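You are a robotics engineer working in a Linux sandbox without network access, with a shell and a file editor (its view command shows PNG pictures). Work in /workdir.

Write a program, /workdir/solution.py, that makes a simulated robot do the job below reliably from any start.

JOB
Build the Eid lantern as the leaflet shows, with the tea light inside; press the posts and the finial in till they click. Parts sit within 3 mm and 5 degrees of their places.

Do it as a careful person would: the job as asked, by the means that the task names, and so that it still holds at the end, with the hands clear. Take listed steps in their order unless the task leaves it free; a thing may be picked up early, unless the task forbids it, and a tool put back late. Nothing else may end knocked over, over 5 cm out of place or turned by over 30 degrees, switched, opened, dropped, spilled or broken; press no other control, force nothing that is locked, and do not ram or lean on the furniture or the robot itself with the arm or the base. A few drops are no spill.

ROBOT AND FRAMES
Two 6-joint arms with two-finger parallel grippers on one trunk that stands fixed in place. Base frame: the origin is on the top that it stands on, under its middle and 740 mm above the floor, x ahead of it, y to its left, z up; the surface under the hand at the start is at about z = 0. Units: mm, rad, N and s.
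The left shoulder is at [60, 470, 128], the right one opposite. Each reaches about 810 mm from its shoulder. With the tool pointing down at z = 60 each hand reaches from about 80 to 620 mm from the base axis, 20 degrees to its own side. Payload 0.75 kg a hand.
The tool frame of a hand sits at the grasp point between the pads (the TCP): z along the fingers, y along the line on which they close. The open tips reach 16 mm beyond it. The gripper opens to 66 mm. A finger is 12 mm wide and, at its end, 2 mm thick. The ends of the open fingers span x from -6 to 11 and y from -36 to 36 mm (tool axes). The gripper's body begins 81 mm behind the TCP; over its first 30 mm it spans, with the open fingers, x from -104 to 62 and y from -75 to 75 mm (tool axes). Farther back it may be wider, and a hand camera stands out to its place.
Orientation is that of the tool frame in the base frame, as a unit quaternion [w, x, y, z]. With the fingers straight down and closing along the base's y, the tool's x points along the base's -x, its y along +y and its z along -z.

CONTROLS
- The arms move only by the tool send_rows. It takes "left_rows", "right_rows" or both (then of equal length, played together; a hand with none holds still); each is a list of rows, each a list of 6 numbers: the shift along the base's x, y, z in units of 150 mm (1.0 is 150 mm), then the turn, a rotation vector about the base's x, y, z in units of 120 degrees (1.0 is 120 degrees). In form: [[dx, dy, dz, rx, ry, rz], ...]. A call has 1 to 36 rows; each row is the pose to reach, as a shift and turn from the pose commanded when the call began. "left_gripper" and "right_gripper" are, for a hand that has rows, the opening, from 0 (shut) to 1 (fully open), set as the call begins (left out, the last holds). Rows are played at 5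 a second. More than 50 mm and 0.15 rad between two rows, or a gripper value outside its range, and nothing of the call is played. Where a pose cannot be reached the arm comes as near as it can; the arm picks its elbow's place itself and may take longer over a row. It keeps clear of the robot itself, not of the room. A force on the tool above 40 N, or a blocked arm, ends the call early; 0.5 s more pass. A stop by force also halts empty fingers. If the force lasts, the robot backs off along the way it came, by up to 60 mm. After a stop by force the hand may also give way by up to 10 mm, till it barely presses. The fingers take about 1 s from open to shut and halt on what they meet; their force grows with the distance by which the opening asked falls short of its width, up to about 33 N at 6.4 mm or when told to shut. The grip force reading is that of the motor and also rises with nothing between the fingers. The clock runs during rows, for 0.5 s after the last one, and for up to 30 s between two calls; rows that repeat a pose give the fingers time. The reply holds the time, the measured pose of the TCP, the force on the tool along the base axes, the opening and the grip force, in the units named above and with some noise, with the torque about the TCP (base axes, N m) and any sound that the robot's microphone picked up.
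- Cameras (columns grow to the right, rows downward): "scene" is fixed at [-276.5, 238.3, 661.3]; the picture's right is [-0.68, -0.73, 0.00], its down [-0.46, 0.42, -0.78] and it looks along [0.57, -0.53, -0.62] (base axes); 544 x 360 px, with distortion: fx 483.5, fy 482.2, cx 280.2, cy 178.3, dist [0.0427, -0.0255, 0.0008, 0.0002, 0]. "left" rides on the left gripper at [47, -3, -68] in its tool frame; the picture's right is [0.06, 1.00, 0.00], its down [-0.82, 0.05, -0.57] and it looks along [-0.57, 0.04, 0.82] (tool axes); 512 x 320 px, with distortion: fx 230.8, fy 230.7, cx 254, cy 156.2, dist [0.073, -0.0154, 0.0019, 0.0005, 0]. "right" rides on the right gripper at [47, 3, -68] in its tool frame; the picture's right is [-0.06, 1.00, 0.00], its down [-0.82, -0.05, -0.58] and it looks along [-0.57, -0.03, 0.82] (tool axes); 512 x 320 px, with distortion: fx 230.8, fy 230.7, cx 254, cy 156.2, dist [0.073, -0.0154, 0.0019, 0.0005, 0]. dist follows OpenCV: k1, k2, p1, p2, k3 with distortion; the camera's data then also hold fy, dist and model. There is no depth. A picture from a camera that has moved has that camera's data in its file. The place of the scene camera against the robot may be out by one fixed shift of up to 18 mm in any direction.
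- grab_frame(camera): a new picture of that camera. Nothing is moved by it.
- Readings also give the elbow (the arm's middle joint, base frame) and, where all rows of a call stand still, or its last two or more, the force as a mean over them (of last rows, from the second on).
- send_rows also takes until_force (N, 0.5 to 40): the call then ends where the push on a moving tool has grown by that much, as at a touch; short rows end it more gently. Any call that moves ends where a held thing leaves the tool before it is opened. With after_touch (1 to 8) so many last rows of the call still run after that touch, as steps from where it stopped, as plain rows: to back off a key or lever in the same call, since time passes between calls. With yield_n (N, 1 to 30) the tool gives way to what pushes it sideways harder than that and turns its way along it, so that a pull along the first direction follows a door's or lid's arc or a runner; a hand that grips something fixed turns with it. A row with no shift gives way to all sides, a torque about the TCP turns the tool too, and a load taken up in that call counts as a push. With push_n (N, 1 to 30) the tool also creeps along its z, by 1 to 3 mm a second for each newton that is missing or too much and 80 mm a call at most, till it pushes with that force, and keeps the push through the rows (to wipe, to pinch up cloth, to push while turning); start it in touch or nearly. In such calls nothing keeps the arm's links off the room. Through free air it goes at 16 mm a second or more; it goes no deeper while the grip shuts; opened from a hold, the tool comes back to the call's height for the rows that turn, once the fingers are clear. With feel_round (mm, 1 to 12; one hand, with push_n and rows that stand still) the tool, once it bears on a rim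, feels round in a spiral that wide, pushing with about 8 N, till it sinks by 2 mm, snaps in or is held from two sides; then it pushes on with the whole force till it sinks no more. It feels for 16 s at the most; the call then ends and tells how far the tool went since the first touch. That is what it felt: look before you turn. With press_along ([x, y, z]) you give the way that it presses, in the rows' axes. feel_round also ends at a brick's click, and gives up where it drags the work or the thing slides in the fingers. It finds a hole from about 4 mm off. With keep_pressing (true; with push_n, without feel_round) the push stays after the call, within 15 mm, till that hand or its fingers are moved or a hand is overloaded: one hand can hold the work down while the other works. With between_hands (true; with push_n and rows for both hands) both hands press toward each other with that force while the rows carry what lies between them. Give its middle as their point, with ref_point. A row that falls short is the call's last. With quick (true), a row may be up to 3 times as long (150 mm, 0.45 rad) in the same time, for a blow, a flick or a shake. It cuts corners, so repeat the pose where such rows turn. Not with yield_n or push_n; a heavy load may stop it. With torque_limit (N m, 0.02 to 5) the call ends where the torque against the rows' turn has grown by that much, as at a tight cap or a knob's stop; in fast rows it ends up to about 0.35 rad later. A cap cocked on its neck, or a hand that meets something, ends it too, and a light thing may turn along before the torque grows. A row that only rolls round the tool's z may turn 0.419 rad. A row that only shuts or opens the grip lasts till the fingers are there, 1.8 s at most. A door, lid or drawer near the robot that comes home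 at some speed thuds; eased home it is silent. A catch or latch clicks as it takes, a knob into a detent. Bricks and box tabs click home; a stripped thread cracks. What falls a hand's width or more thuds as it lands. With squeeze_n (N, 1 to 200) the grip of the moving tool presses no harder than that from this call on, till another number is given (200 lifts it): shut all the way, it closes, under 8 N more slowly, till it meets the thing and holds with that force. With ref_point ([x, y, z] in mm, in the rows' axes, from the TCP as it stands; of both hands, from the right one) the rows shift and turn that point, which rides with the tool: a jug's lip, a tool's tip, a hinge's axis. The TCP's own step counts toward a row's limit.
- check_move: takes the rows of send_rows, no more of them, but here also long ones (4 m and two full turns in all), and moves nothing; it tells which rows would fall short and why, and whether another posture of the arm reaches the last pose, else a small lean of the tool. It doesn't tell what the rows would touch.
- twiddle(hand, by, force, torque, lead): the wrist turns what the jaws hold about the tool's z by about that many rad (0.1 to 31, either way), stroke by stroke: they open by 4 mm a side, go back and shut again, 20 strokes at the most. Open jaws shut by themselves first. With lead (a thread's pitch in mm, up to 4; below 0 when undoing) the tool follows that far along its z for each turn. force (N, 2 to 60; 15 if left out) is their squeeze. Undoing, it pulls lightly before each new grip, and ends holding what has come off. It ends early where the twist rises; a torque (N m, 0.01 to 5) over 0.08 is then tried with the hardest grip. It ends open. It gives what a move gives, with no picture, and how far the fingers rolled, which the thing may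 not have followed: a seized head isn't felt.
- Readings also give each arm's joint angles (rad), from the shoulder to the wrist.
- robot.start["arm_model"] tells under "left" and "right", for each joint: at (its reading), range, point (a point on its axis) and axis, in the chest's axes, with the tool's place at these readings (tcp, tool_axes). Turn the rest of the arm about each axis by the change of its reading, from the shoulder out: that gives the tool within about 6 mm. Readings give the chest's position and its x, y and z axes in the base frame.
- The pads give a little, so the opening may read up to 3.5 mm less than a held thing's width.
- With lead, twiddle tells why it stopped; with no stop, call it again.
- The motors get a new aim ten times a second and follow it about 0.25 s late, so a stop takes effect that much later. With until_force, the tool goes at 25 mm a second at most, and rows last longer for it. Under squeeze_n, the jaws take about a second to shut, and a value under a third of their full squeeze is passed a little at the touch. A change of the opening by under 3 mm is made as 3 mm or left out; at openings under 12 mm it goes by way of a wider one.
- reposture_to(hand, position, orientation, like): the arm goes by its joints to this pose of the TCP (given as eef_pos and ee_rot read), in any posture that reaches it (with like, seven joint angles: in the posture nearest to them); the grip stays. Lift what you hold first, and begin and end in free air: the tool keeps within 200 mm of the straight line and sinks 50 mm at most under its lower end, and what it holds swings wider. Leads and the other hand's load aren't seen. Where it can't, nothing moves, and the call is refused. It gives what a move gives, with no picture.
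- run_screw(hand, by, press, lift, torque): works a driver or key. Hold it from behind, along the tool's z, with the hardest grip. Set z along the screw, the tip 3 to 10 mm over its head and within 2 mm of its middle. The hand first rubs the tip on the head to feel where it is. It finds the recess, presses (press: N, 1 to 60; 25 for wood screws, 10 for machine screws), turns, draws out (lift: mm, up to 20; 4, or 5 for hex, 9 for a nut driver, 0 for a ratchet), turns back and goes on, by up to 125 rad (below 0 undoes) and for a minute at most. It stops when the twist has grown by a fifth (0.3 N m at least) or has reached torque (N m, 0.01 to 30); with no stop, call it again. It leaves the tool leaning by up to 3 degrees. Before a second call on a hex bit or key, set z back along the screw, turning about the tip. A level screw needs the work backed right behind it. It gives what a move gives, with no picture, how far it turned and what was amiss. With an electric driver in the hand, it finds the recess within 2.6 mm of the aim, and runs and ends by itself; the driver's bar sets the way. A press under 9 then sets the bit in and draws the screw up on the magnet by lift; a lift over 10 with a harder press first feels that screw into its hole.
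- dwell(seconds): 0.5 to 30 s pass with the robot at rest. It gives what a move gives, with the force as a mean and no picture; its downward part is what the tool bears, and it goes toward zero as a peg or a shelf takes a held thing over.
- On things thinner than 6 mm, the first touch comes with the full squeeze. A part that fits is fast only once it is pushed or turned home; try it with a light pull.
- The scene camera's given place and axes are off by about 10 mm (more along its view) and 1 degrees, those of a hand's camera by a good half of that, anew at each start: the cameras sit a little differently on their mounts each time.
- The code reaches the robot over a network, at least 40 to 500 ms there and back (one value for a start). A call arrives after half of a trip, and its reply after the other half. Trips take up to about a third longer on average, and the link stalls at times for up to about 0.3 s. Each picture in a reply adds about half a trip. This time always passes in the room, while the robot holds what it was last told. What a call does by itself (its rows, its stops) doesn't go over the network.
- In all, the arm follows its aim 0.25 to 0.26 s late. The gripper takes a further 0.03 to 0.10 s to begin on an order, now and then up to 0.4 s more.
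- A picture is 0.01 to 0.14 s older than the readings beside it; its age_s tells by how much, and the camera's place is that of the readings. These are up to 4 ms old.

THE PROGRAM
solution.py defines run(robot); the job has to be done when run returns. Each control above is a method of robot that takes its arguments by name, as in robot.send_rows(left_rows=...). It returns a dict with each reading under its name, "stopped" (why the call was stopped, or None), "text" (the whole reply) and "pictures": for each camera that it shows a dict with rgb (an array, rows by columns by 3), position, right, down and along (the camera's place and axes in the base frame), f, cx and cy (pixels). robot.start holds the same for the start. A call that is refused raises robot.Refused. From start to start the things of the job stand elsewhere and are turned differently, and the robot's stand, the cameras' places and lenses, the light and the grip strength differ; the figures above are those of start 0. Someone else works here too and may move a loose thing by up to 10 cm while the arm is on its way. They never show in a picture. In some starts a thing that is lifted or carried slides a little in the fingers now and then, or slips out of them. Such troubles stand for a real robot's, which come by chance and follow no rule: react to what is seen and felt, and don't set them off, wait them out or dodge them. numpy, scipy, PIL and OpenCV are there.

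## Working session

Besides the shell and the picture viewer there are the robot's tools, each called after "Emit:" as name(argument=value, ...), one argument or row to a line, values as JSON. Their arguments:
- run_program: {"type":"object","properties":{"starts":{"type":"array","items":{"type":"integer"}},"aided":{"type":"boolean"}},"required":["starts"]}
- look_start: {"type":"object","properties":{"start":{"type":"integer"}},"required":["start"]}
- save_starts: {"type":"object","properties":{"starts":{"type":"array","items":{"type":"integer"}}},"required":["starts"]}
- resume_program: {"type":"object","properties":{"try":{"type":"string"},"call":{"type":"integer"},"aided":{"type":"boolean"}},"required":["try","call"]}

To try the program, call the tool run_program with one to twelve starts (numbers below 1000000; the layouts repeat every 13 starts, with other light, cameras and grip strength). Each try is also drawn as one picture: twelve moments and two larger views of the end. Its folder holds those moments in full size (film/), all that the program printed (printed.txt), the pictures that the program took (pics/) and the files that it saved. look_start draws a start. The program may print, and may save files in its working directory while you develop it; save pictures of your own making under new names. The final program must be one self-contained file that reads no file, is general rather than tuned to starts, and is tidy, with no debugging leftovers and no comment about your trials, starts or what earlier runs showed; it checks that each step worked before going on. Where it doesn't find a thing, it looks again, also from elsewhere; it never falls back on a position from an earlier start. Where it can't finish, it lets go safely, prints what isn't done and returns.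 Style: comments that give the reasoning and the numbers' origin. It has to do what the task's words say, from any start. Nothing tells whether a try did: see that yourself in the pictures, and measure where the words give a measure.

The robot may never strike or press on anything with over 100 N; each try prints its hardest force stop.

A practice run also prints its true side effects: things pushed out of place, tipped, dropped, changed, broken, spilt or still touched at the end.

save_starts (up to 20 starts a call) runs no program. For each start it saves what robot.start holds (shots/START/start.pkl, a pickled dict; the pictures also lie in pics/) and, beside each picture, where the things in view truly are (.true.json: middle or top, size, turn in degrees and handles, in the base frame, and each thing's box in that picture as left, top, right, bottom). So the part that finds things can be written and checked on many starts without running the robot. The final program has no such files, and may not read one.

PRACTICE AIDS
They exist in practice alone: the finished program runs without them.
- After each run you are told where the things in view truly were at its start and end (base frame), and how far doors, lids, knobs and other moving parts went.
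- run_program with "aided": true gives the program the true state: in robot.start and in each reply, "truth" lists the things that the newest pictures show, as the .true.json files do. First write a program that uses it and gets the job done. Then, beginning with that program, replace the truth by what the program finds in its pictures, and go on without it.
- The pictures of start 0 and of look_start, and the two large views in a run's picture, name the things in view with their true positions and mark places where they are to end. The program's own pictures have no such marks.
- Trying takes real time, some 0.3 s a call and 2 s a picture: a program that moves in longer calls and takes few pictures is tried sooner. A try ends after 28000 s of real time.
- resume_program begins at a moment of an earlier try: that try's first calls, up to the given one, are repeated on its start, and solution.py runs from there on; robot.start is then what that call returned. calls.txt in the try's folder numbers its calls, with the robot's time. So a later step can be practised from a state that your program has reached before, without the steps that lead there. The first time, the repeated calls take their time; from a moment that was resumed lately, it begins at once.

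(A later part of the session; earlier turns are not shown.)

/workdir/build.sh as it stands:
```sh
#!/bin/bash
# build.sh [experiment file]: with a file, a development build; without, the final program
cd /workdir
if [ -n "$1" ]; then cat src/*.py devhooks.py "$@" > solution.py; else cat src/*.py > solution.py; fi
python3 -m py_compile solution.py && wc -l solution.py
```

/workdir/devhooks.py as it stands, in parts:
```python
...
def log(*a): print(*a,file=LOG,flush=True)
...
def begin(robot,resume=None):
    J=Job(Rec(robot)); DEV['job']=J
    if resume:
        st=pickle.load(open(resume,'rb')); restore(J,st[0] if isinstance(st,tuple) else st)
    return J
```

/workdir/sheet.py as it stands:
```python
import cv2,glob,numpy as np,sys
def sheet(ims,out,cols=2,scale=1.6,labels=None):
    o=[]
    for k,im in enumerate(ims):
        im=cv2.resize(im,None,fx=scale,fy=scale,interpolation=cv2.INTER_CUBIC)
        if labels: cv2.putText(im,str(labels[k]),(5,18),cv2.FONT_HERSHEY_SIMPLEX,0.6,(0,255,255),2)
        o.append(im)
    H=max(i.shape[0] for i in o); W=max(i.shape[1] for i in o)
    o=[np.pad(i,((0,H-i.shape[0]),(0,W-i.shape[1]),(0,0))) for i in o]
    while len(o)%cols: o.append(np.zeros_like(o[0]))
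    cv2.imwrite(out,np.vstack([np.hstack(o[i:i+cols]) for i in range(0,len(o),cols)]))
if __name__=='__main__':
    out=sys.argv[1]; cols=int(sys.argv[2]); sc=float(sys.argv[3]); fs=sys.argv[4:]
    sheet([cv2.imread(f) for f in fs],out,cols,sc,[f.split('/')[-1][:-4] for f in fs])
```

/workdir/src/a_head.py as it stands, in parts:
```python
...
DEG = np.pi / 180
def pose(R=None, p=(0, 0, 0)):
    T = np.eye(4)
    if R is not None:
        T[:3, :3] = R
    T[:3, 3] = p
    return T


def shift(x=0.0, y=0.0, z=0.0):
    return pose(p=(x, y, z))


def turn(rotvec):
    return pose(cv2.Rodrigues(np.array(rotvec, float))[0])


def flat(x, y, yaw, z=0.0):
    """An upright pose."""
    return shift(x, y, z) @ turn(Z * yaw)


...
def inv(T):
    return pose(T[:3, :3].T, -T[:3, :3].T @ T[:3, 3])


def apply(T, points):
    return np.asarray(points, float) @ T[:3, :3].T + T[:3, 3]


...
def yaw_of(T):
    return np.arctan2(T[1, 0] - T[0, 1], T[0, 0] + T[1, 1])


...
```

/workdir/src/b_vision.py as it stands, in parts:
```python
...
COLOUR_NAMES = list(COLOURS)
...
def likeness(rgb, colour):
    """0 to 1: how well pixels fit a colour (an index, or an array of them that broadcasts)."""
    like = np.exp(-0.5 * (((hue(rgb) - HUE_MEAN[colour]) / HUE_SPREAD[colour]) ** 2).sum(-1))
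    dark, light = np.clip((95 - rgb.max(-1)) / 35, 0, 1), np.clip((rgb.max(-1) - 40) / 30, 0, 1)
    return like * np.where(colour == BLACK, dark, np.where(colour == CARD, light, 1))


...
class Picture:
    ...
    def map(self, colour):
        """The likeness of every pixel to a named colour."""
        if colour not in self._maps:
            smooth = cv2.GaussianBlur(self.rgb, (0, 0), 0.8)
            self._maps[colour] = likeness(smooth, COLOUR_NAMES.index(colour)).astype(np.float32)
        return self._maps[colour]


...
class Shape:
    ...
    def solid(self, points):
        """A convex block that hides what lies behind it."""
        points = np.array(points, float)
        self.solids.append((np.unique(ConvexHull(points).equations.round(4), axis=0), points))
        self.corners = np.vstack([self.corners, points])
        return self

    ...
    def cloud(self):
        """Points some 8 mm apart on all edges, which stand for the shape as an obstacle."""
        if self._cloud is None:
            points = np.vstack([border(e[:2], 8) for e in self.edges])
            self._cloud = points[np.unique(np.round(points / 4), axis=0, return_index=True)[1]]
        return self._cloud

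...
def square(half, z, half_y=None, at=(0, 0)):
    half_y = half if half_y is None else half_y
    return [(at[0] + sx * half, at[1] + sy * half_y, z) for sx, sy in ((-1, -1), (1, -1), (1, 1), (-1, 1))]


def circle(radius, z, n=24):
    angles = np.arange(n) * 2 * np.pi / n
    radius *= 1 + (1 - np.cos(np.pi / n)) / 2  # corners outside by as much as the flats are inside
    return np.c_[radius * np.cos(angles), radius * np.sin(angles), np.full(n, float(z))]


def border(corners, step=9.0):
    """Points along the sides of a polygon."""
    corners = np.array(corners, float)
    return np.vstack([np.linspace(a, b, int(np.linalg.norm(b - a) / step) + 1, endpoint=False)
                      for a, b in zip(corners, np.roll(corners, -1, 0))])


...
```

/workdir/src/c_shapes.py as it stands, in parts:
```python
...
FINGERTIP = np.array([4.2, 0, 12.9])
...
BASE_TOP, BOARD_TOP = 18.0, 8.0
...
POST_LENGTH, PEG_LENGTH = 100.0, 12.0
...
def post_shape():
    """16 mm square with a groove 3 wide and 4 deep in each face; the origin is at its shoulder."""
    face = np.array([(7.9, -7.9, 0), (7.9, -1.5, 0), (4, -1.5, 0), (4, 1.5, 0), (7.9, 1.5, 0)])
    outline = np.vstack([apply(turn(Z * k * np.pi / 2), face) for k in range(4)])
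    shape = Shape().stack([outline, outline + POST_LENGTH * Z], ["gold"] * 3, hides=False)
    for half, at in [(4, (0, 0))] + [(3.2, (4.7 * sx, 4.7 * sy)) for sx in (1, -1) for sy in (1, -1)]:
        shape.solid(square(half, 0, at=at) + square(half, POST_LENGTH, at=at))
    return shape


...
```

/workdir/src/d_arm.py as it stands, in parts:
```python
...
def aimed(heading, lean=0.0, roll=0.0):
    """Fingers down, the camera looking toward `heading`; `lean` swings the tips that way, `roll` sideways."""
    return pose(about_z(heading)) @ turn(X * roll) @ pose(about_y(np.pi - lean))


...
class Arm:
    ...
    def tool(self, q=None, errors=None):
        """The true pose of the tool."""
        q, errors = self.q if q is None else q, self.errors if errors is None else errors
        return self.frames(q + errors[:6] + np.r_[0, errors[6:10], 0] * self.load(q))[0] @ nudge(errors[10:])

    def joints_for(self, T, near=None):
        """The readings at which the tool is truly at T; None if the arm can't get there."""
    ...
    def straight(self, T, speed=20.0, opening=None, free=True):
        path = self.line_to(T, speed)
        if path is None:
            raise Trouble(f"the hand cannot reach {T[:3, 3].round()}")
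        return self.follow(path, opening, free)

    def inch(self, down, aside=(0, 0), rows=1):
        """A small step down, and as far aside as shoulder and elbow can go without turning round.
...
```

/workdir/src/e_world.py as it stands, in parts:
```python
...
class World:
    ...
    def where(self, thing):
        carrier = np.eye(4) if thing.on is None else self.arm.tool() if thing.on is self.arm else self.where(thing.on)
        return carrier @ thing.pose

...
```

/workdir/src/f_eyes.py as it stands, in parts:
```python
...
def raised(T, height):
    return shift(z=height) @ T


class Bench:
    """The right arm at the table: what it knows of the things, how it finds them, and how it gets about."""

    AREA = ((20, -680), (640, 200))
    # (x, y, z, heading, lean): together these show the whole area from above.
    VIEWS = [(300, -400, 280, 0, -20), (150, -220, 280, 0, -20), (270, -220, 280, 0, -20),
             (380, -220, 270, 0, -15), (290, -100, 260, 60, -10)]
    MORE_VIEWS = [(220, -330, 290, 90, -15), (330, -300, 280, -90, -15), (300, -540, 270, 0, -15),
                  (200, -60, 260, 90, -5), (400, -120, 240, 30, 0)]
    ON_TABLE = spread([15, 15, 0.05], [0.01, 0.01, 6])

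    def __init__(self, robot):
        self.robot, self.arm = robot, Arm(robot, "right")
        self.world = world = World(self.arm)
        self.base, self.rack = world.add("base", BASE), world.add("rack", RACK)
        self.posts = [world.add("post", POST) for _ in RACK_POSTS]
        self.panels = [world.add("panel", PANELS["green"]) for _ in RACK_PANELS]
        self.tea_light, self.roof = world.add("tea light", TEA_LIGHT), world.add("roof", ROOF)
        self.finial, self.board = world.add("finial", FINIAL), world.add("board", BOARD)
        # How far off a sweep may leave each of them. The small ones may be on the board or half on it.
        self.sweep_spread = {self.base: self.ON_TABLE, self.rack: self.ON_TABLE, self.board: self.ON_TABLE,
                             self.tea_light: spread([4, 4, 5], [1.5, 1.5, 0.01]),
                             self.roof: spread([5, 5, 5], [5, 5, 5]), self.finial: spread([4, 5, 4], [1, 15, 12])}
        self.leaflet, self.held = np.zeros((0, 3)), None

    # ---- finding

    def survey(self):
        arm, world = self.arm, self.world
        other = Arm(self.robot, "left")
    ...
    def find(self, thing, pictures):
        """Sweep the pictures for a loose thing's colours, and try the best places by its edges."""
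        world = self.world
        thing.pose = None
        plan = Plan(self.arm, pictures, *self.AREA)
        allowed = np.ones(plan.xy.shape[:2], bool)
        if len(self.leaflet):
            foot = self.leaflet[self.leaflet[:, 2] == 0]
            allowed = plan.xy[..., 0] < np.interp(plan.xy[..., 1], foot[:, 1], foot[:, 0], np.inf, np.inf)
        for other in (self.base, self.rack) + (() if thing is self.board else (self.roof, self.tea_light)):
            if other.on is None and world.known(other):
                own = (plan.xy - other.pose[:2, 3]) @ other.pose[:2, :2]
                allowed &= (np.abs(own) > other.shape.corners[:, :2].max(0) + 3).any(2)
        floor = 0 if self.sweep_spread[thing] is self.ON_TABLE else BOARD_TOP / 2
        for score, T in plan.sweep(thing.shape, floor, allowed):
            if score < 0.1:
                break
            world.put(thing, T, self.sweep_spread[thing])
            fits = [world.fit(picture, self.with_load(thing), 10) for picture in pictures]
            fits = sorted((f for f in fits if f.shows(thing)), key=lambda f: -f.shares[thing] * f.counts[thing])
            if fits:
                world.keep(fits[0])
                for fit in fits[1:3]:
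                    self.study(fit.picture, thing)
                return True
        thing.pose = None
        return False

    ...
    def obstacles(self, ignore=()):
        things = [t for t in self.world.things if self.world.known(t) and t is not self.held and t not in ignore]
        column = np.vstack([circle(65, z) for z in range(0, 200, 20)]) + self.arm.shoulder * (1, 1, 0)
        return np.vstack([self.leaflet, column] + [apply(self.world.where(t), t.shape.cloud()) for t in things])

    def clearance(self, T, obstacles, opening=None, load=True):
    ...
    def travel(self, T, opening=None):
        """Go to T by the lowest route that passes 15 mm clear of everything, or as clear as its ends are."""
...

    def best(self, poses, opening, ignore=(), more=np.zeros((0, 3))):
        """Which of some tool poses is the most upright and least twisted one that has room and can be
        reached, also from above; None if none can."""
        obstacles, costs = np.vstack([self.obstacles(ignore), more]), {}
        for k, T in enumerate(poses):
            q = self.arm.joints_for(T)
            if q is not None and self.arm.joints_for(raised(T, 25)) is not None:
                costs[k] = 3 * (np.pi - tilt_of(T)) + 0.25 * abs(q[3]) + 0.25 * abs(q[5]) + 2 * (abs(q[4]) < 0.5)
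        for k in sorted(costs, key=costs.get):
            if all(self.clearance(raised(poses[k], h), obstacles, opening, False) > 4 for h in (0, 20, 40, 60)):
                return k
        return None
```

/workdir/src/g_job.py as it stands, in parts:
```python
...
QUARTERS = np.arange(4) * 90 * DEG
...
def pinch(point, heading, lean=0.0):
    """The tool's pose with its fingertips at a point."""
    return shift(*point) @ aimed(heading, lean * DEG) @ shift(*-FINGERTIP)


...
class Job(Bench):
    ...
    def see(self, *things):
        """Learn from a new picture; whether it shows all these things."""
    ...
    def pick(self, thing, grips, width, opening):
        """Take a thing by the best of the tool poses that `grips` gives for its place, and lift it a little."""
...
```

View /tmp/s.png

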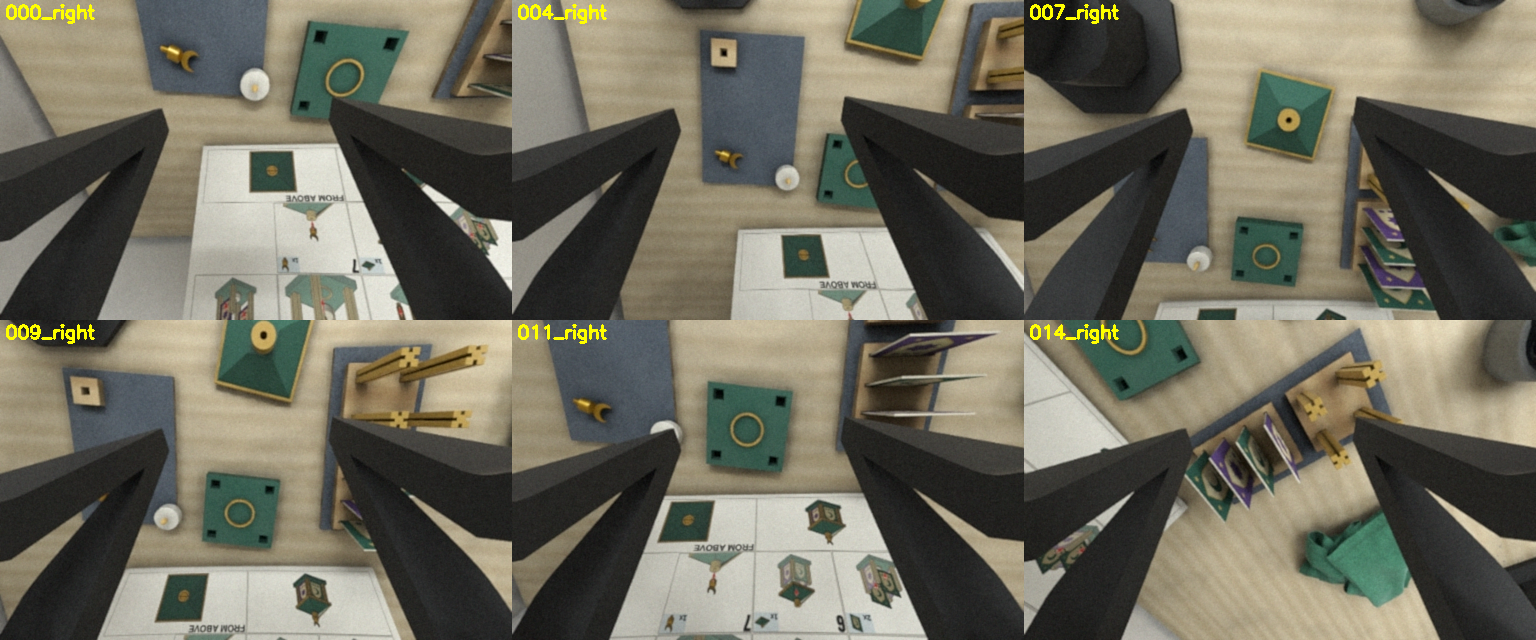

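```bash
cd /workdir && cat > x_t.py <<'E'
def tea_light_grips(T, leans=(0,)):
    return [pinch(T[:3, 3] + 3 * Z, heading, lean) @ shift(x=1.5)
            for heading in np.arange(0, 360, 15) * DEG for lean in leans]
def run(robot):
    J=begin(robot,'/workdir/runs/026_start7/cp_posts.pkl'); J.robot.n=133
    try:
        light=J.tea_light
        J.pick(light, tea_light_grips, 38, 62); J.see(light)
        light.pose = light.pose @ turn(Z * -yaw_of(aimed(0) @ light.pose))
        P=[J.base.pose@flat(0,0,a,BASE_TOP+40)@inv(light.pose) for a in QUARTERS]
        k=J.best(P,44,J.posts); J.travel(P[k]); J.see(J.base,light)
        J.arm.straight(raised(P[k],60)); J.see(J.base,light)
    except Exception as e:
        log(traceback.format_exc()); print('FAILED',repr(e))
E
./build.sh x_t.py; tail -12 runs/026_start7/calls.txt | cut -c1-200
```

```text
1641 solution.py
130 240.1 s send_rows
131 243.2 s send_rows
132 245.2 s send_rows
133 247.3 s send_rows
134 250.4 s send_rows
135 250.8 s grab_frame
136 253.3 s send_rows
137 253.7 s grab_frame
138 255.6 s send_rows
139 257.9 s send_rows
140 260.0 s send_rows
141 264.5 s send_rows
```

Emit:
resume_program(
  try="026_start7",
  call=133,
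  aided=true,
)

```text
start 7: the program ran to its end; ended at 272 s after 12 calls; force stops 0; side effects: lantern light is still touched; picture: runs/027_start7/film.png
truly, at the start (base frame, mm): lantern base middle [372.0, -252.0, 11.0], turned 140.0 degrees; green lantern panel middle [381.0, -18.0, 57.0], turned -94.0 degrees; purple lantern panel middle [347.0, -16.0, 57.0], turned -94.0 degrees; purple lantern panel middle [279.0, -11.0, 57.0], turned -94.0 degrees; green lantern panel middle [313.0, -13.0, 57.0], turned -94.0 degrees; battery tea light middle [126.0, -339.0, 18.0], turned 2.0 degrees; lantern roof middle [384.0, -474.0, 39.0], turned 73.0 degrees; lantern post middle [175.0, 24.0, 65.0], turned -94.0 degrees; lantern post middle [172.0, -32.0, 65.0], turned -94.0 degrees; lantern post middle [230.0, 20.0, 65.0], turned -94.0 degrees; lantern post middle [226.0, -36.0, 65.0], turned -94.0 degrees; crescent finial middle [233.0, -281.0, 9.0], turned -175.0 degrees; lantern parts rack middle [268.0, -11.0, 11.0], turned -94.0 degrees; lantern parts board middle [313.0, -444.0, 10.0], turned -92.0 degrees; green t-shirt middle [304.0, 208.0, 23.0], its own corners (two of the hem, then the upper outer ends) [[215.0, 188.0, 2.0], [285.0, 129.0, 15.0], [359.0, 120.0, 11.0], [269.0, 309.0, 1.0]], the middle of its top edge [411.0, 175.0, 14.0], 24% lying open; lantern leaflet middle [584.0, -268.0, 133.0], turned -91.0 degrees
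truly, at the end (base frame, mm): lantern base middle [370.0, -255.0, 11.0], turned 140.0 degrees; green lantern panel middle [380.0, -18.0, 56.0], turned -94.0 degrees; purple lantern panel middle [346.0, -16.0, 57.0], turned -94.0 degrees; purple lantern panel middle [278.0, -12.0, 57.0], turned -94.0 degrees; green lantern panel middle [312.0, -14.0, 57.0], turned -94.0 degrees; battery tea light middle [369.0, -255.0, 126.0], turned -12.0 degrees; lantern roof middle [384.0, -474.0, 39.0], turned 73.0 degrees; lantern post middle [374.0, -314.0, 62.0], turned -130.0 degrees; lantern post middle [310.0, -260.0, 62.0], turned -131.0 degrees; lantern post middle [429.0, -250.0, 62.0], turned -130.0 degrees; lantern post middle [365.0, -196.0, 62.0], turned -131.0 degrees; crescent finial middle [136.0, -240.0, 9.0], turned -81.0 degrees; lantern leaflet middle [584.0, -268.0, 133.0], turned -91.0 degrees; lantern parts board middle [313.0, -444.0, 10.0], turned -92.0 degrees; lantern parts rack middle [268.0, -11.0, 11.0], turned -94.0 degrees; green t-shirt middle [304.0, 208.0, 23.0], its own corners (two of the hem, then the upper outer ends) [[215.0, 188.0, 2.0], [285.0, 129.0, 15.0], [359.0, 120.0, 11.0], [269.0, 309.0, 1.0]], the middle of its top edge [411.0, 175.0, 14.0], 24% lying open
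```

```bash
cd /workdir && cat runs/027_start7/log.txt | cut -c1-260; python3 sheet.py /tmp/s.png 2 0.7 runs/027_start7/fit_141.jpg runs/027_start7/fit_143.jpg
```

```text
134  250.4 travel   tool [ 128.3 -338.8   76.5] F [1.6 0.9 0.1] o62.1  
135   look tea li 0.87/119 s0.9   -> tool [ 128.5 -338.9   76.4]
136  253.4 straight tool [ 127.7 -337.    36.7] F [0.2 0.3 0.7] o62.1  
137   look tea li 0.86/170 s1.9   -> tool [ 127.7 -337.1   36.4]
138  255.7 straight tool [ 126.8 -337.3   16.6] F [ 0.5 -0.8  1.8] o62.1  
139  258.0 relax    tool [ 126.8 -337.6   16.2] F [0.2 0.  0. ] o36.1  
140  260.2 straight held [-224.81  130.26   20.82] [-1.12  0.26 41.1 ] F [ 0.3 -0.2 -1.7] o36.1  
141   look tea li 0.85/192 s0.6  grip [ 0.1  -0.14 -0.42  0.42 -0.22  0.01] -> held [-224.53  130.14   21.3 ] [-0.97 -0.2  41.05]
142  266.6 travel   held [-0.19  0.27 57.54] [ 0.21 -0.49 -0.12] F [-0.1  0.5  0.9] o35.4  
143   look base 0.98/123 post 0.87/67 post 1.00/37 post 1.00/61 s0.9 MISSING ['tea light'] grip [0. 0. 0. 0. 0. 0.] -> held [-0.17 -0.07 57.15] [ 0.26 -0.47 -0.32]
143   look base 0.99/141 post 0.85/82 post 1.00/37 post 1.00/61 tea li 0.72/169 s2.1  grip [ 0.24  0.06  8.3  -0.3   0.1   0.13] -> held [-0.23  0.09 48.86] [ 0.55 -0.38 -0.43]
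144  270.8 straight held [  0.03   0.36 107.96] [ 0.17  0.24 -0.2 ] F [ 1.4 -0.6 -1.3] o35.4  
145   look base 0.98/124 post 1.00/14 post 0.82/22 post 1.00/59 tea li 0.87/168 s1.6  grip [-0.01 -0.02  0.34 -0.04  0.03  0.03] -> held [  0.1    0.25 107.88] [ 0.16  0.24 -0.24]
```

```bash
cd /workdir && cat > x_t.py <<'E'
def run(robot):
    J=begin(robot,'/workdir/runs/026_start7/cp_posts.pkl'); J.robot.n=133
    try:
        for a,off in ((0,(0,0)),(1,(0,0)),(0,(5,5)),(0,(-5,-5))):
            P=[J.base.pose@pinch((off[0],off[1],BASE_TOP+30),h)@shift(x=1.5) for h in QUARTERS]
            P=[T for T in P if J.arm.joints_for(T) is not None and J.arm.joints_for(raised(T,-30)) is not None]
            T=P[a%len(P)]
            J.travel(raised(T,90),62); J.see(J.base); J.arm.straight(T); J.see(J.base)
            for k in range(11):
                J.arm.inch(3); tip=apply(inv(J.base.pose)@J.arm.tool(),FINGERTIP); log('     tip',tip)
                if J.arm.force[2]>6 or tip[2]<19: break
            J.arm.straight(raised(T,90),free=False)
    except Exception as e:
        log(traceback.format_exc()); print('FAILED',repr(e))
E
./build.sh x_t.py
```

```text
1641 solution.py
```

Emit:
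resume_program(
  try="026_start7",
  call=133,
  aided=true,
)

```text
start 7: the program ran to its end; ended at 340 s after 60 calls; force stops 0; side effects: none; picture: runs/028_start7/film.png
truly, at the start (base frame, mm): lantern base middle [372.0, -252.0, 11.0], turned 140.0 degrees; green lantern panel middle [381.0, -18.0, 57.0], turned -94.0 degrees; purple lantern panel middle [347.0, -16.0, 57.0], turned -94.0 degrees; purple lantern panel middle [279.0, -11.0, 57.0], turned -94.0 degrees; green lantern panel middle [313.0, -13.0, 57.0], turned -94.0 degrees; battery tea light middle [126.0, -339.0, 18.0], turned 2.0 degrees; lantern roof middle [384.0, -474.0, 39.0], turned 73.0 degrees; lantern post middle [175.0, 24.0, 65.0], turned -94.0 degrees; lantern post middle [172.0, -32.0, 65.0], turned -94.0 degrees; lantern post middle [230.0, 20.0, 65.0], turned -94.0 degrees; lantern post middle [226.0, -36.0, 65.0], turned -94.0 degrees; crescent finial middle [233.0, -281.0, 9.0], turned -175.0 degrees; lantern parts rack middle [268.0, -11.0, 11.0], turned -94.0 degrees; lantern parts board middle [313.0, -444.0, 10.0], turned -92.0 degrees; green t-shirt middle [304.0, 208.0, 23.0], its own corners (two of the hem, then the upper outer ends) [[215.0, 188.0, 2.0], [285.0, 129.0, 15.0], [359.0, 120.0, 11.0], [269.0, 309.0, 1.0]], the middle of its top edge [411.0, 175.0, 14.0], 24% lying open; lantern leaflet middle [584.0, -268.0, 133.0], turned -91.0 degrees
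truly, at the end (base frame, mm): lantern base middle [370.0, -254.0, 11.0], turned 140.0 degrees; green lantern panel middle [380.0, -18.0, 56.0], turned -94.0 degrees; purple lantern panel middle [346.0, -16.0, 57.0], turned -94.0 degrees; purple lantern panel middle [278.0, -12.0, 57.0], turned -94.0 degrees; green lantern panel middle [312.0, -14.0, 57.0], turned -94.0 degrees; battery tea light middle [126.0, -339.0, 18.0], turned 2.0 degrees; lantern roof middle [384.0, -474.0, 39.0], turned 73.0 degrees; lantern post middle [375.0, -314.0, 62.0], turned -130.0 degrees; lantern post middle [311.0, -259.0, 62.0], turned -131.0 degrees; lantern post middle [429.0, -249.0, 62.0], turned -130.0 degrees; lantern post middle [365.0, -195.0, 62.0], turned -130.0 degrees; crescent finial middle [136.0, -240.0, 9.0], turned -81.0 degrees; lantern leaflet middle [584.0, -268.0, 133.0], turned -91.0 degrees; lantern parts board middle [313.0, -444.0, 10.0], turned -92.0 degrees; lantern parts rack middle [268.0, -11.0, 11.0], turned -94.0 degrees; green t-shirt middle [304.0, 208.0, 23.0], its own corners (two of the hem, then the upper outer ends) [[215.0, 188.0, 2.0], [285.0, 129.0, 15.0], [359.0, 120.0, 11.0], [269.0, 309.0, 1.0]], the middle of its top edge [411.0, 175.0, 14.0], 24% lying open
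```

```bash
cd /workdir && cat runs/028_start7/log.txt | cut -c1-120 | paste -sd' ' | sed 's/ \([0-9]\{3\}  \)/\n\1/g' | grep inch | cut -c1-130
```

```text
138  254.8 inch     tool [ 372.  -254.3   59.3] F [1.1 0.8 1.4] o62.1        tip [-1.71 -0.25 46.34]
139  256.2 inch     tool [ 372.2 -253.9   55.7] F [ 0.5 -0.8  2.2] o62.1        tip [-1.34 -0.18 42.72]
140  257.5 inch     tool [ 372.6 -253.6   52.6] F [-0.5 -0.4  0.9] o62.1        tip [-0.85 -0.27 39.7 ]
141  258.8 inch     tool [ 372.2 -254.    49.2] F [0.1 0.8 0.5] o62.1        tip [-1.44 -0.22 36.29]
142  260.2 inch     tool [ 372.1 -253.6   46.2] F [1.5 1.  1.6] o62.1        tip [-1.19  0.13 33.27]
143  261.5 inch     tool [ 371.9 -253.8   43.1] F [0.6 0.4 0.6] o62.1        tip [-1.5   0.15 30.13]
144  262.9 inch     tool [ 372.2 -254.    40.3] F [1.  0.2 0.9] o62.1        tip [-1.45 -0.19 27.31]
145  264.2 inch     tool [ 372.5 -253.6   37.7] F [ 0.7 -0.5  0.4] o62.1        tip [-0.88 -0.21 24.79]
146  265.5 inch     tool [ 372.6 -253.2   34.3] F [ 0.4 -0.8  1.4] o62.1        tip [-0.5   0.   21.37]
147  266.8 inch     tool [ 372.2 -253.6   31.1] F [ 0.  -1.2  3.8] o62.1        tip [-1.05  0.07 18.14]
153  279.6 inch     tool [ 368.5 -253.7   59.9] F [0.4 0.1 0.9] o62.1        tip [ 1.   -0.72 46.99]
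154  280.9 inch     tool [ 368.4 -253.9   55.5] F [0.3 0.3 0.3] o62.1        tip [ 0.75 -0.73 42.57]
155  282.2 inch     tool [ 367.9 -253.9   53. ] F [ 1.2 -0.6  1.4] o62.1        tip [ 0.4  -0.41 40.05]
156  283.6 inch     tool [ 368.2 -253.9   49.7] F [ 0.3 -0.6  0.3] o62.1        tip [ 0.61 -0.61 36.72]
157  284.9 inch     tool [ 368.5 -254.    46.7] F [-0.2  0.1  0.6] o62.1        tip [ 0.8  -0.96 33.81]
158  286.2 inch     tool [ 367.7 -254.3   44.1] F [-0.2 -0.2  1.6] o62.1        tip [ 0.06 -0.52 31.18]
159  287.6 inch     tool [ 367.6 -254.1   40.5] F [-0.5  0.   1.6] o62.1        tip [ 0.16 -0.29 27.56]
160  288.9 inch     tool [ 367.9 -253.7   38.1] F [0.3 0.2 0.8] o62.1        tip [ 0.59 -0.3  25.14]
161  290.2 inch     tool [ 367.5 -254.2   34.4] F [-0.4  0.   0.8] o62.1        tip [-0.04 -0.29 21.41]
162  291.6 inch     tool [ 367.6 -253.9   31.4] F [0.1 0.1 2.3] o62.1        tip [ 0.18 -0.15 18.41]
168  303.9 inch     tool [ 371.8 -247.1   58.6] F [ 0.3 -0.7  1.9] o62.1        tip [ 3.73  5.44 45.66]
169  305.2 inch     tool [ 371.6 -247.4   55.1] F [ 0.5 -0.3  0.6] o62.1        tip [ 3.37  5.28 42.14]
170  306.5 inch     tool [ 371.5 -246.7   51.8] F [ 0.4 -0.7  1.6] o62.1        tip [ 3.89  5.86 38.9 ]
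171  307.9 inch     tool [ 371.8 -246.6   49.3] F [-0.3 -0.3  2.8] o62.1        tip [ 4.13  5.69 36.4 ]
172  309.2 inch     tool [ 372.  -246.7   46. ] F [-1.1 -1.2  2. ] o62.1        tip [ 4.2   5.5  33.08]
173  310.5 inch     tool [ 371.8 -246.8   42.7] F [-0.4 -1.6  2.8] o62.1        tip [ 4.    5.61 29.76]
174  311.9 inch     tool [ 372.1 -246.5   39.6] F [ 0.3 -0.8  2. ] o62.1        tip [ 4.36  5.54 26.64]
175  313.2 inch     tool [ 371.2 -247.    36. ] F [0.2 1.  0.7] o62.1        tip [ 3.41  5.93 23.01]
176  314.5 inch     tool [ 371.9 -246.6   33. ] F [-0.8 -0.7  1.7] o62.1        tip [ 4.17  5.68 20.1 ]
177  315.9 inch     tool [ 371.8 -246.4   31.3] F [-0.6 -0.5  5.7] o62.1        tip [ 4.27  5.9  18.39]
183  325.6 inch     tool [ 373.7 -263.    59.2] F [0.5 0.4 0.7] o62.1        tip [-6.99 -6.37 46.27]
184  326.9 inch     tool [ 373.5 -263.2   55.7] F [ 1.2 -0.5  1.7] o62.1        tip [-7.26 -6.32 42.75]
185  328.2 inch     tool [ 374.  -262.7   51.9] F [-0.2  0.   1.2] o62.1        tip [-6.58 -6.42 38.92]
186  329.5 inch     tool [ 373.2 -263.6   49.1] F [-0.4 -0.2  1.1] o62.1        tip [-7.81 -6.36 36.21]
187  330.9 inch     tool [ 373.7 -262.9   46.5] F [0.1 0.5 1.5] o62.1        tip [-6.91 -6.28 33.58]
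188  332.2 inch     tool [ 373.6 -263.5   42.8] F [-0.5  0.5  1.3] o62.1        tip [-7.41 -6.56 29.85]
189  333.6 inch     tool [ 373.9 -262.9   40.4] F [-0.1  0.5  1.5] o62.1        tip [-6.78 -6.37 27.45]
190  334.9 inch     tool [ 373.7 -263.1   37.8] F [0.8 0.9 0.8] o62.1        tip [-7.13 -6.4  24.83]
191  336.2 inch     tool [ 373.6 -263.5   34.3] F [-0.4  0.2  1.6] o62.1        tip [-7.46 -6.56 21.4 ]
192  337.6 inch     tool [ 373.9 -263.2   31.7] F [-0.6  0.2 -0.1] o62.1        tip [-7.02 -6.57 18.78]
```

```bash
cd /workdir && cp -r src /tmp/src_026 && python3 - <<'E'
def edit(p,*pairs):
    s=open(p).read()
    for a,b in pairs:
        assert s.count(a)==1,(p,s.count(a),a)
        s=s.replace(a,b)
    open(p,'w').write(s)
edit('src/b_vision.py',
('''            self._maps[colour] = likeness(smooth, COLOUR_NAMES.index(colour)).astype(np.float32)
''','''            # Grey has the hue of white, but is darker than the table (150) even where white is shaded.
            bright = np.clip((smooth[..., 1] - 80) / 50, 0, 1) if colour == "white" else 1
            self._maps[colour] = (bright * likeness(smooth, COLOUR_NAMES.index(colour))).astype(np.float32)
'''),
('''        """Points some 8 mm apart on all edges, which stand for the shape as an obstacle."""
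        if self._cloud is None:
            points = np.vstack([border(e[:2], 8) for e in self.edges])
''','''        """Points some 7 mm apart on all edges and level tops, which stand for the shape as an obstacle."""
        if self._cloud is None:
            points = [border(e[:2], 7) for e in self.edges]
            for planes, corners in self.solids:
                (x0, y0, _), (x1, y1, z) = corners.min(0), corners.max(0)
                top = np.array([(x, y, z) for x in np.arange(x0, x1, 7) for y in np.arange(y0, y1, 7)])
                points.append(top[(top @ planes[:, :3].T + planes[:, 3]).max(1) < 0.1])
            points = np.vstack(points)
'''))
edit('src/c_shapes.py',
('''        shape.solid(square(half, 0, at=at) + square(half, POST_LENGTH, at=at))
    return shape
''','''        shape.solid(square(half, 0, at=at) + square(half, POST_LENGTH, at=at))
    return shape.solid(square(6.5, -PEG_LENGTH) + square(6.5, 0))
'''))
edit('src/f_eyes.py',
('''        allowed = np.ones(plan.xy.shape[:2], bool)
        if len(self.leaflet):
            foot = self.leaflet[self.leaflet[:, 2] == 0]
            allowed = plan.xy[..., 0] < np.interp(plan.xy[..., 1], foot[:, 1], foot[:, 0], np.inf, np.inf)
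''','''        allowed = np.linalg.norm(plan.xy, axis=2) > self.TRUNK_RADIUS + 10
        if len(self.leaflet):
            foot = self.leaflet[self.leaflet[:, 2] == 0]
            allowed &= plan.xy[..., 0] < np.interp(plan.xy[..., 1], foot[:, 1], foot[:, 0], np.inf, np.inf)
'''),
('''    ON_TABLE = spread''','''    TRUNK_RADIUS = 45
    ON_TABLE = spread'''),
('''        self.leaflet, self.held = np.zeros((0, 3)), None
''','''        self.leaflet, self.held = np.zeros((0, 3)), None
        # The robot's own trunk, and this arm's column on its foot plate.
        column = [circle(65, z) for z in range(0, 200, 20)] + [circle(r, 20, 48) for r in (80, 100)]
        self.body = np.vstack([np.vstack(column) + self.arm.shoulder * (1, 1, 0)]
                              + [circle(self.TRUNK_RADIUS, z) for z in range(0, 400, 20)])
'''),
('''        column = np.vstack([circle(65, z) for z in range(0, 200, 20)]) + self.arm.shoulder * (1, 1, 0)
        return np.vstack([self.leaflet, column] + [apply(self.world.where(t), t.shape.cloud()) for t in things])
''','''        return np.vstack([self.leaflet, self.body] + [apply(self.world.where(t), t.shape.cloud()) for t in things])
'''),
('''    def best(self, poses, opening, ignore=(), more=np.zeros((0, 3))):
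        """Which of some tool poses is the most upright and least twisted one that has room and can be
        reached, also from above; None if none can."""
        obstacles, costs = np.vstack([self.obstacles(ignore), more]), {}
''','''    def best(self, poses, opening, obstacles, room=4):
        """Which of some tool poses is the most upright and least twisted one that has room and can be
        reached, also from above; None if none can."""
        costs = {}
'''),
('''obstacles, opening, False) > 4 for h''','''obstacles, opening, False) > room for h'''))
E
sed -n '1,5p' src/g_job.py; python3 sheet.py /tmp/s.png 2 1.5 runs/026_start11/pics/007_right.png runs/026_start11/pics/000_scene.png
```

```text
# ---------------------------------------------------------------- grips

QUARTERS = np.arange(4) * 90 * DEG
```

View /tmp/s.png

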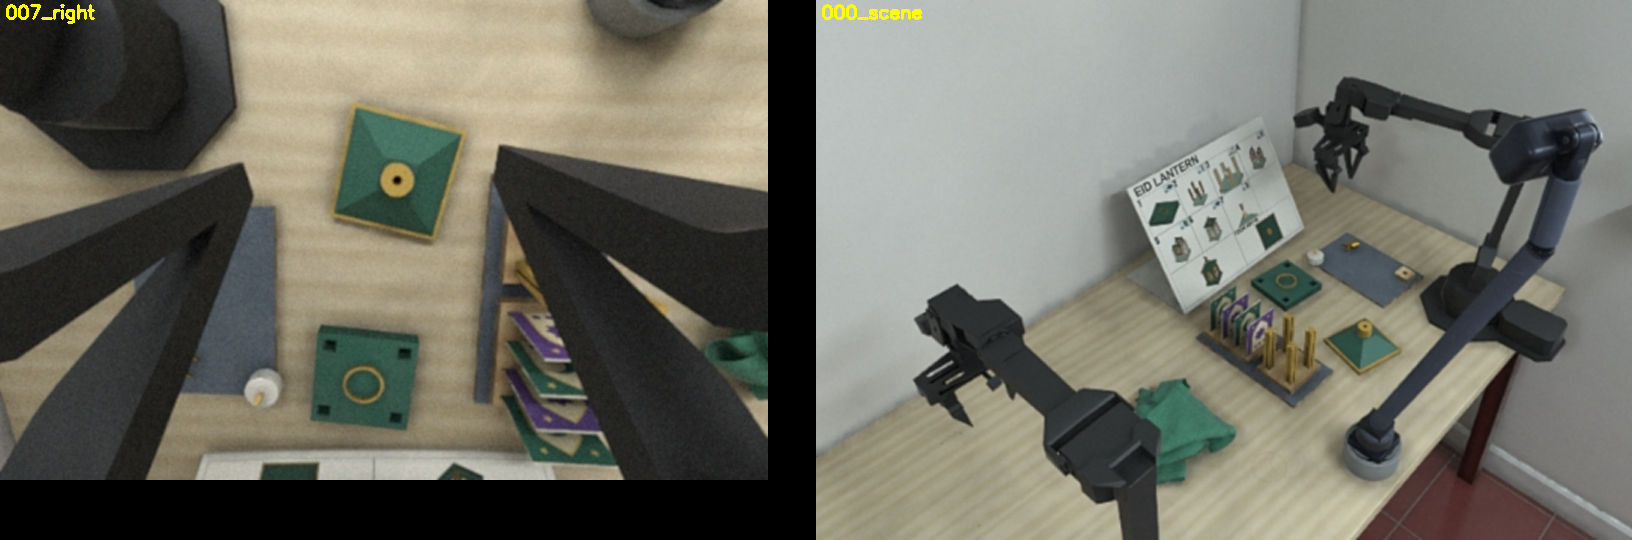

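```bash
cd /workdir && for r in runs/025_start* runs/026_start*; do echo -n "$r: "; grep " held " $r/log.txt | grep -v look | grep -o " o[0-9.]*" | sort | uniq -c | awk '{printf "%s(%s) ",$2,$1}'; echo; done; grep -h seated runs/026_start*/log.txt | awk '{$1="";print}' | tr -d '[]' | awk '{printf "%s %s %s %s %s %s\n",$1,$2,$3,$4,$5,$6}' | awk '$3<50' | awk '{z=$3>15?$3-18:$3; if (z>1.2||z<-1.2||$4>1||$4<-1||$5>1||$5<-1) print}'; grep -c "inch" runs/026_start*/log.txt; grep -c " look " runs/026_start*/log.txt
```

```text
runs/025_start1: o0.8(68) o15.1(56) o15.3(2) o15.5(1) o16.2(25) o27.0(16) o35.6(15) o35.8(7) o36.1(4) o36.3(1) 
runs/025_start2: o0.8(82) o15.3(57) o16.2(15) o16.4(19) o27.2(14) o35.6(10) o36.3(4) 
runs/025_start3: o0.8(73) o0.9(2) o15.1(60) o16.4(8) o26.9(15) o27.0(2) o35.6(16) o36.1(4) 
runs/025_start4: o0.9(76) o15.2(53) o16.1(9) o16.4(16) o27.0(14) o35.6(9) o36.0(2) o36.3(3) 
runs/026_start10: o0.9(79) o15.0(57) o16.2(10) o16.5(2) o27.0(17) o35.4(11) o36.0(4) o36.3(1) 
runs/026_start11: o15.1(57) o36.0(3) o36.4(1) 
runs/026_start12: o0.8(71) o15.2(57) o16.3(23) o27.0(14) o35.7(9) o36.1(4) o36.5(1) 
runs/026_start5: o0.9(77) o15.2(57) o16.1(15) o27.0(16) o35.6(11) o36.0(3) o36.3(2) 
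runs/026_start6: o0.8(75) o15.2(62) o16.2(5) o16.4(23) o27.0(13) o35.8(9) o36.0(4) o36.2(1) 
runs/026_start7: o(4) o0.0(1) o15.2(59) o16.1(8) o35.6(1) o36.1(4) 
runs/026_start8: o35.6(1) 
runs/026_start9: o0.8(74) o1.0(4) o15.0(44) o15.2(11) o16.2(13) o16.3(2) o27.0(14) o35.4(9) o36.2(4) o36.3(1) 
runs/026_start10/log.txt:120
runs/026_start11/log.txt:29
runs/026_start12/log.txt:114
runs/026_start5/log.txt:120
runs/026_start6/log.txt:131
runs/026_start7/log.txt:36
runs/026_start8/log.txt:0
runs/026_start9/log.txt:117
runs/026_start10/log.txt:65
runs/026_start11/log.txt:23
runs/026_start12/log.txt:68
runs/026_start5/log.txt:63
runs/026_start6/log.txt:68
runs/026_start7/log.txt:29
runs/026_start8/log.txt:6
runs/026_start9/log.txt:65
```

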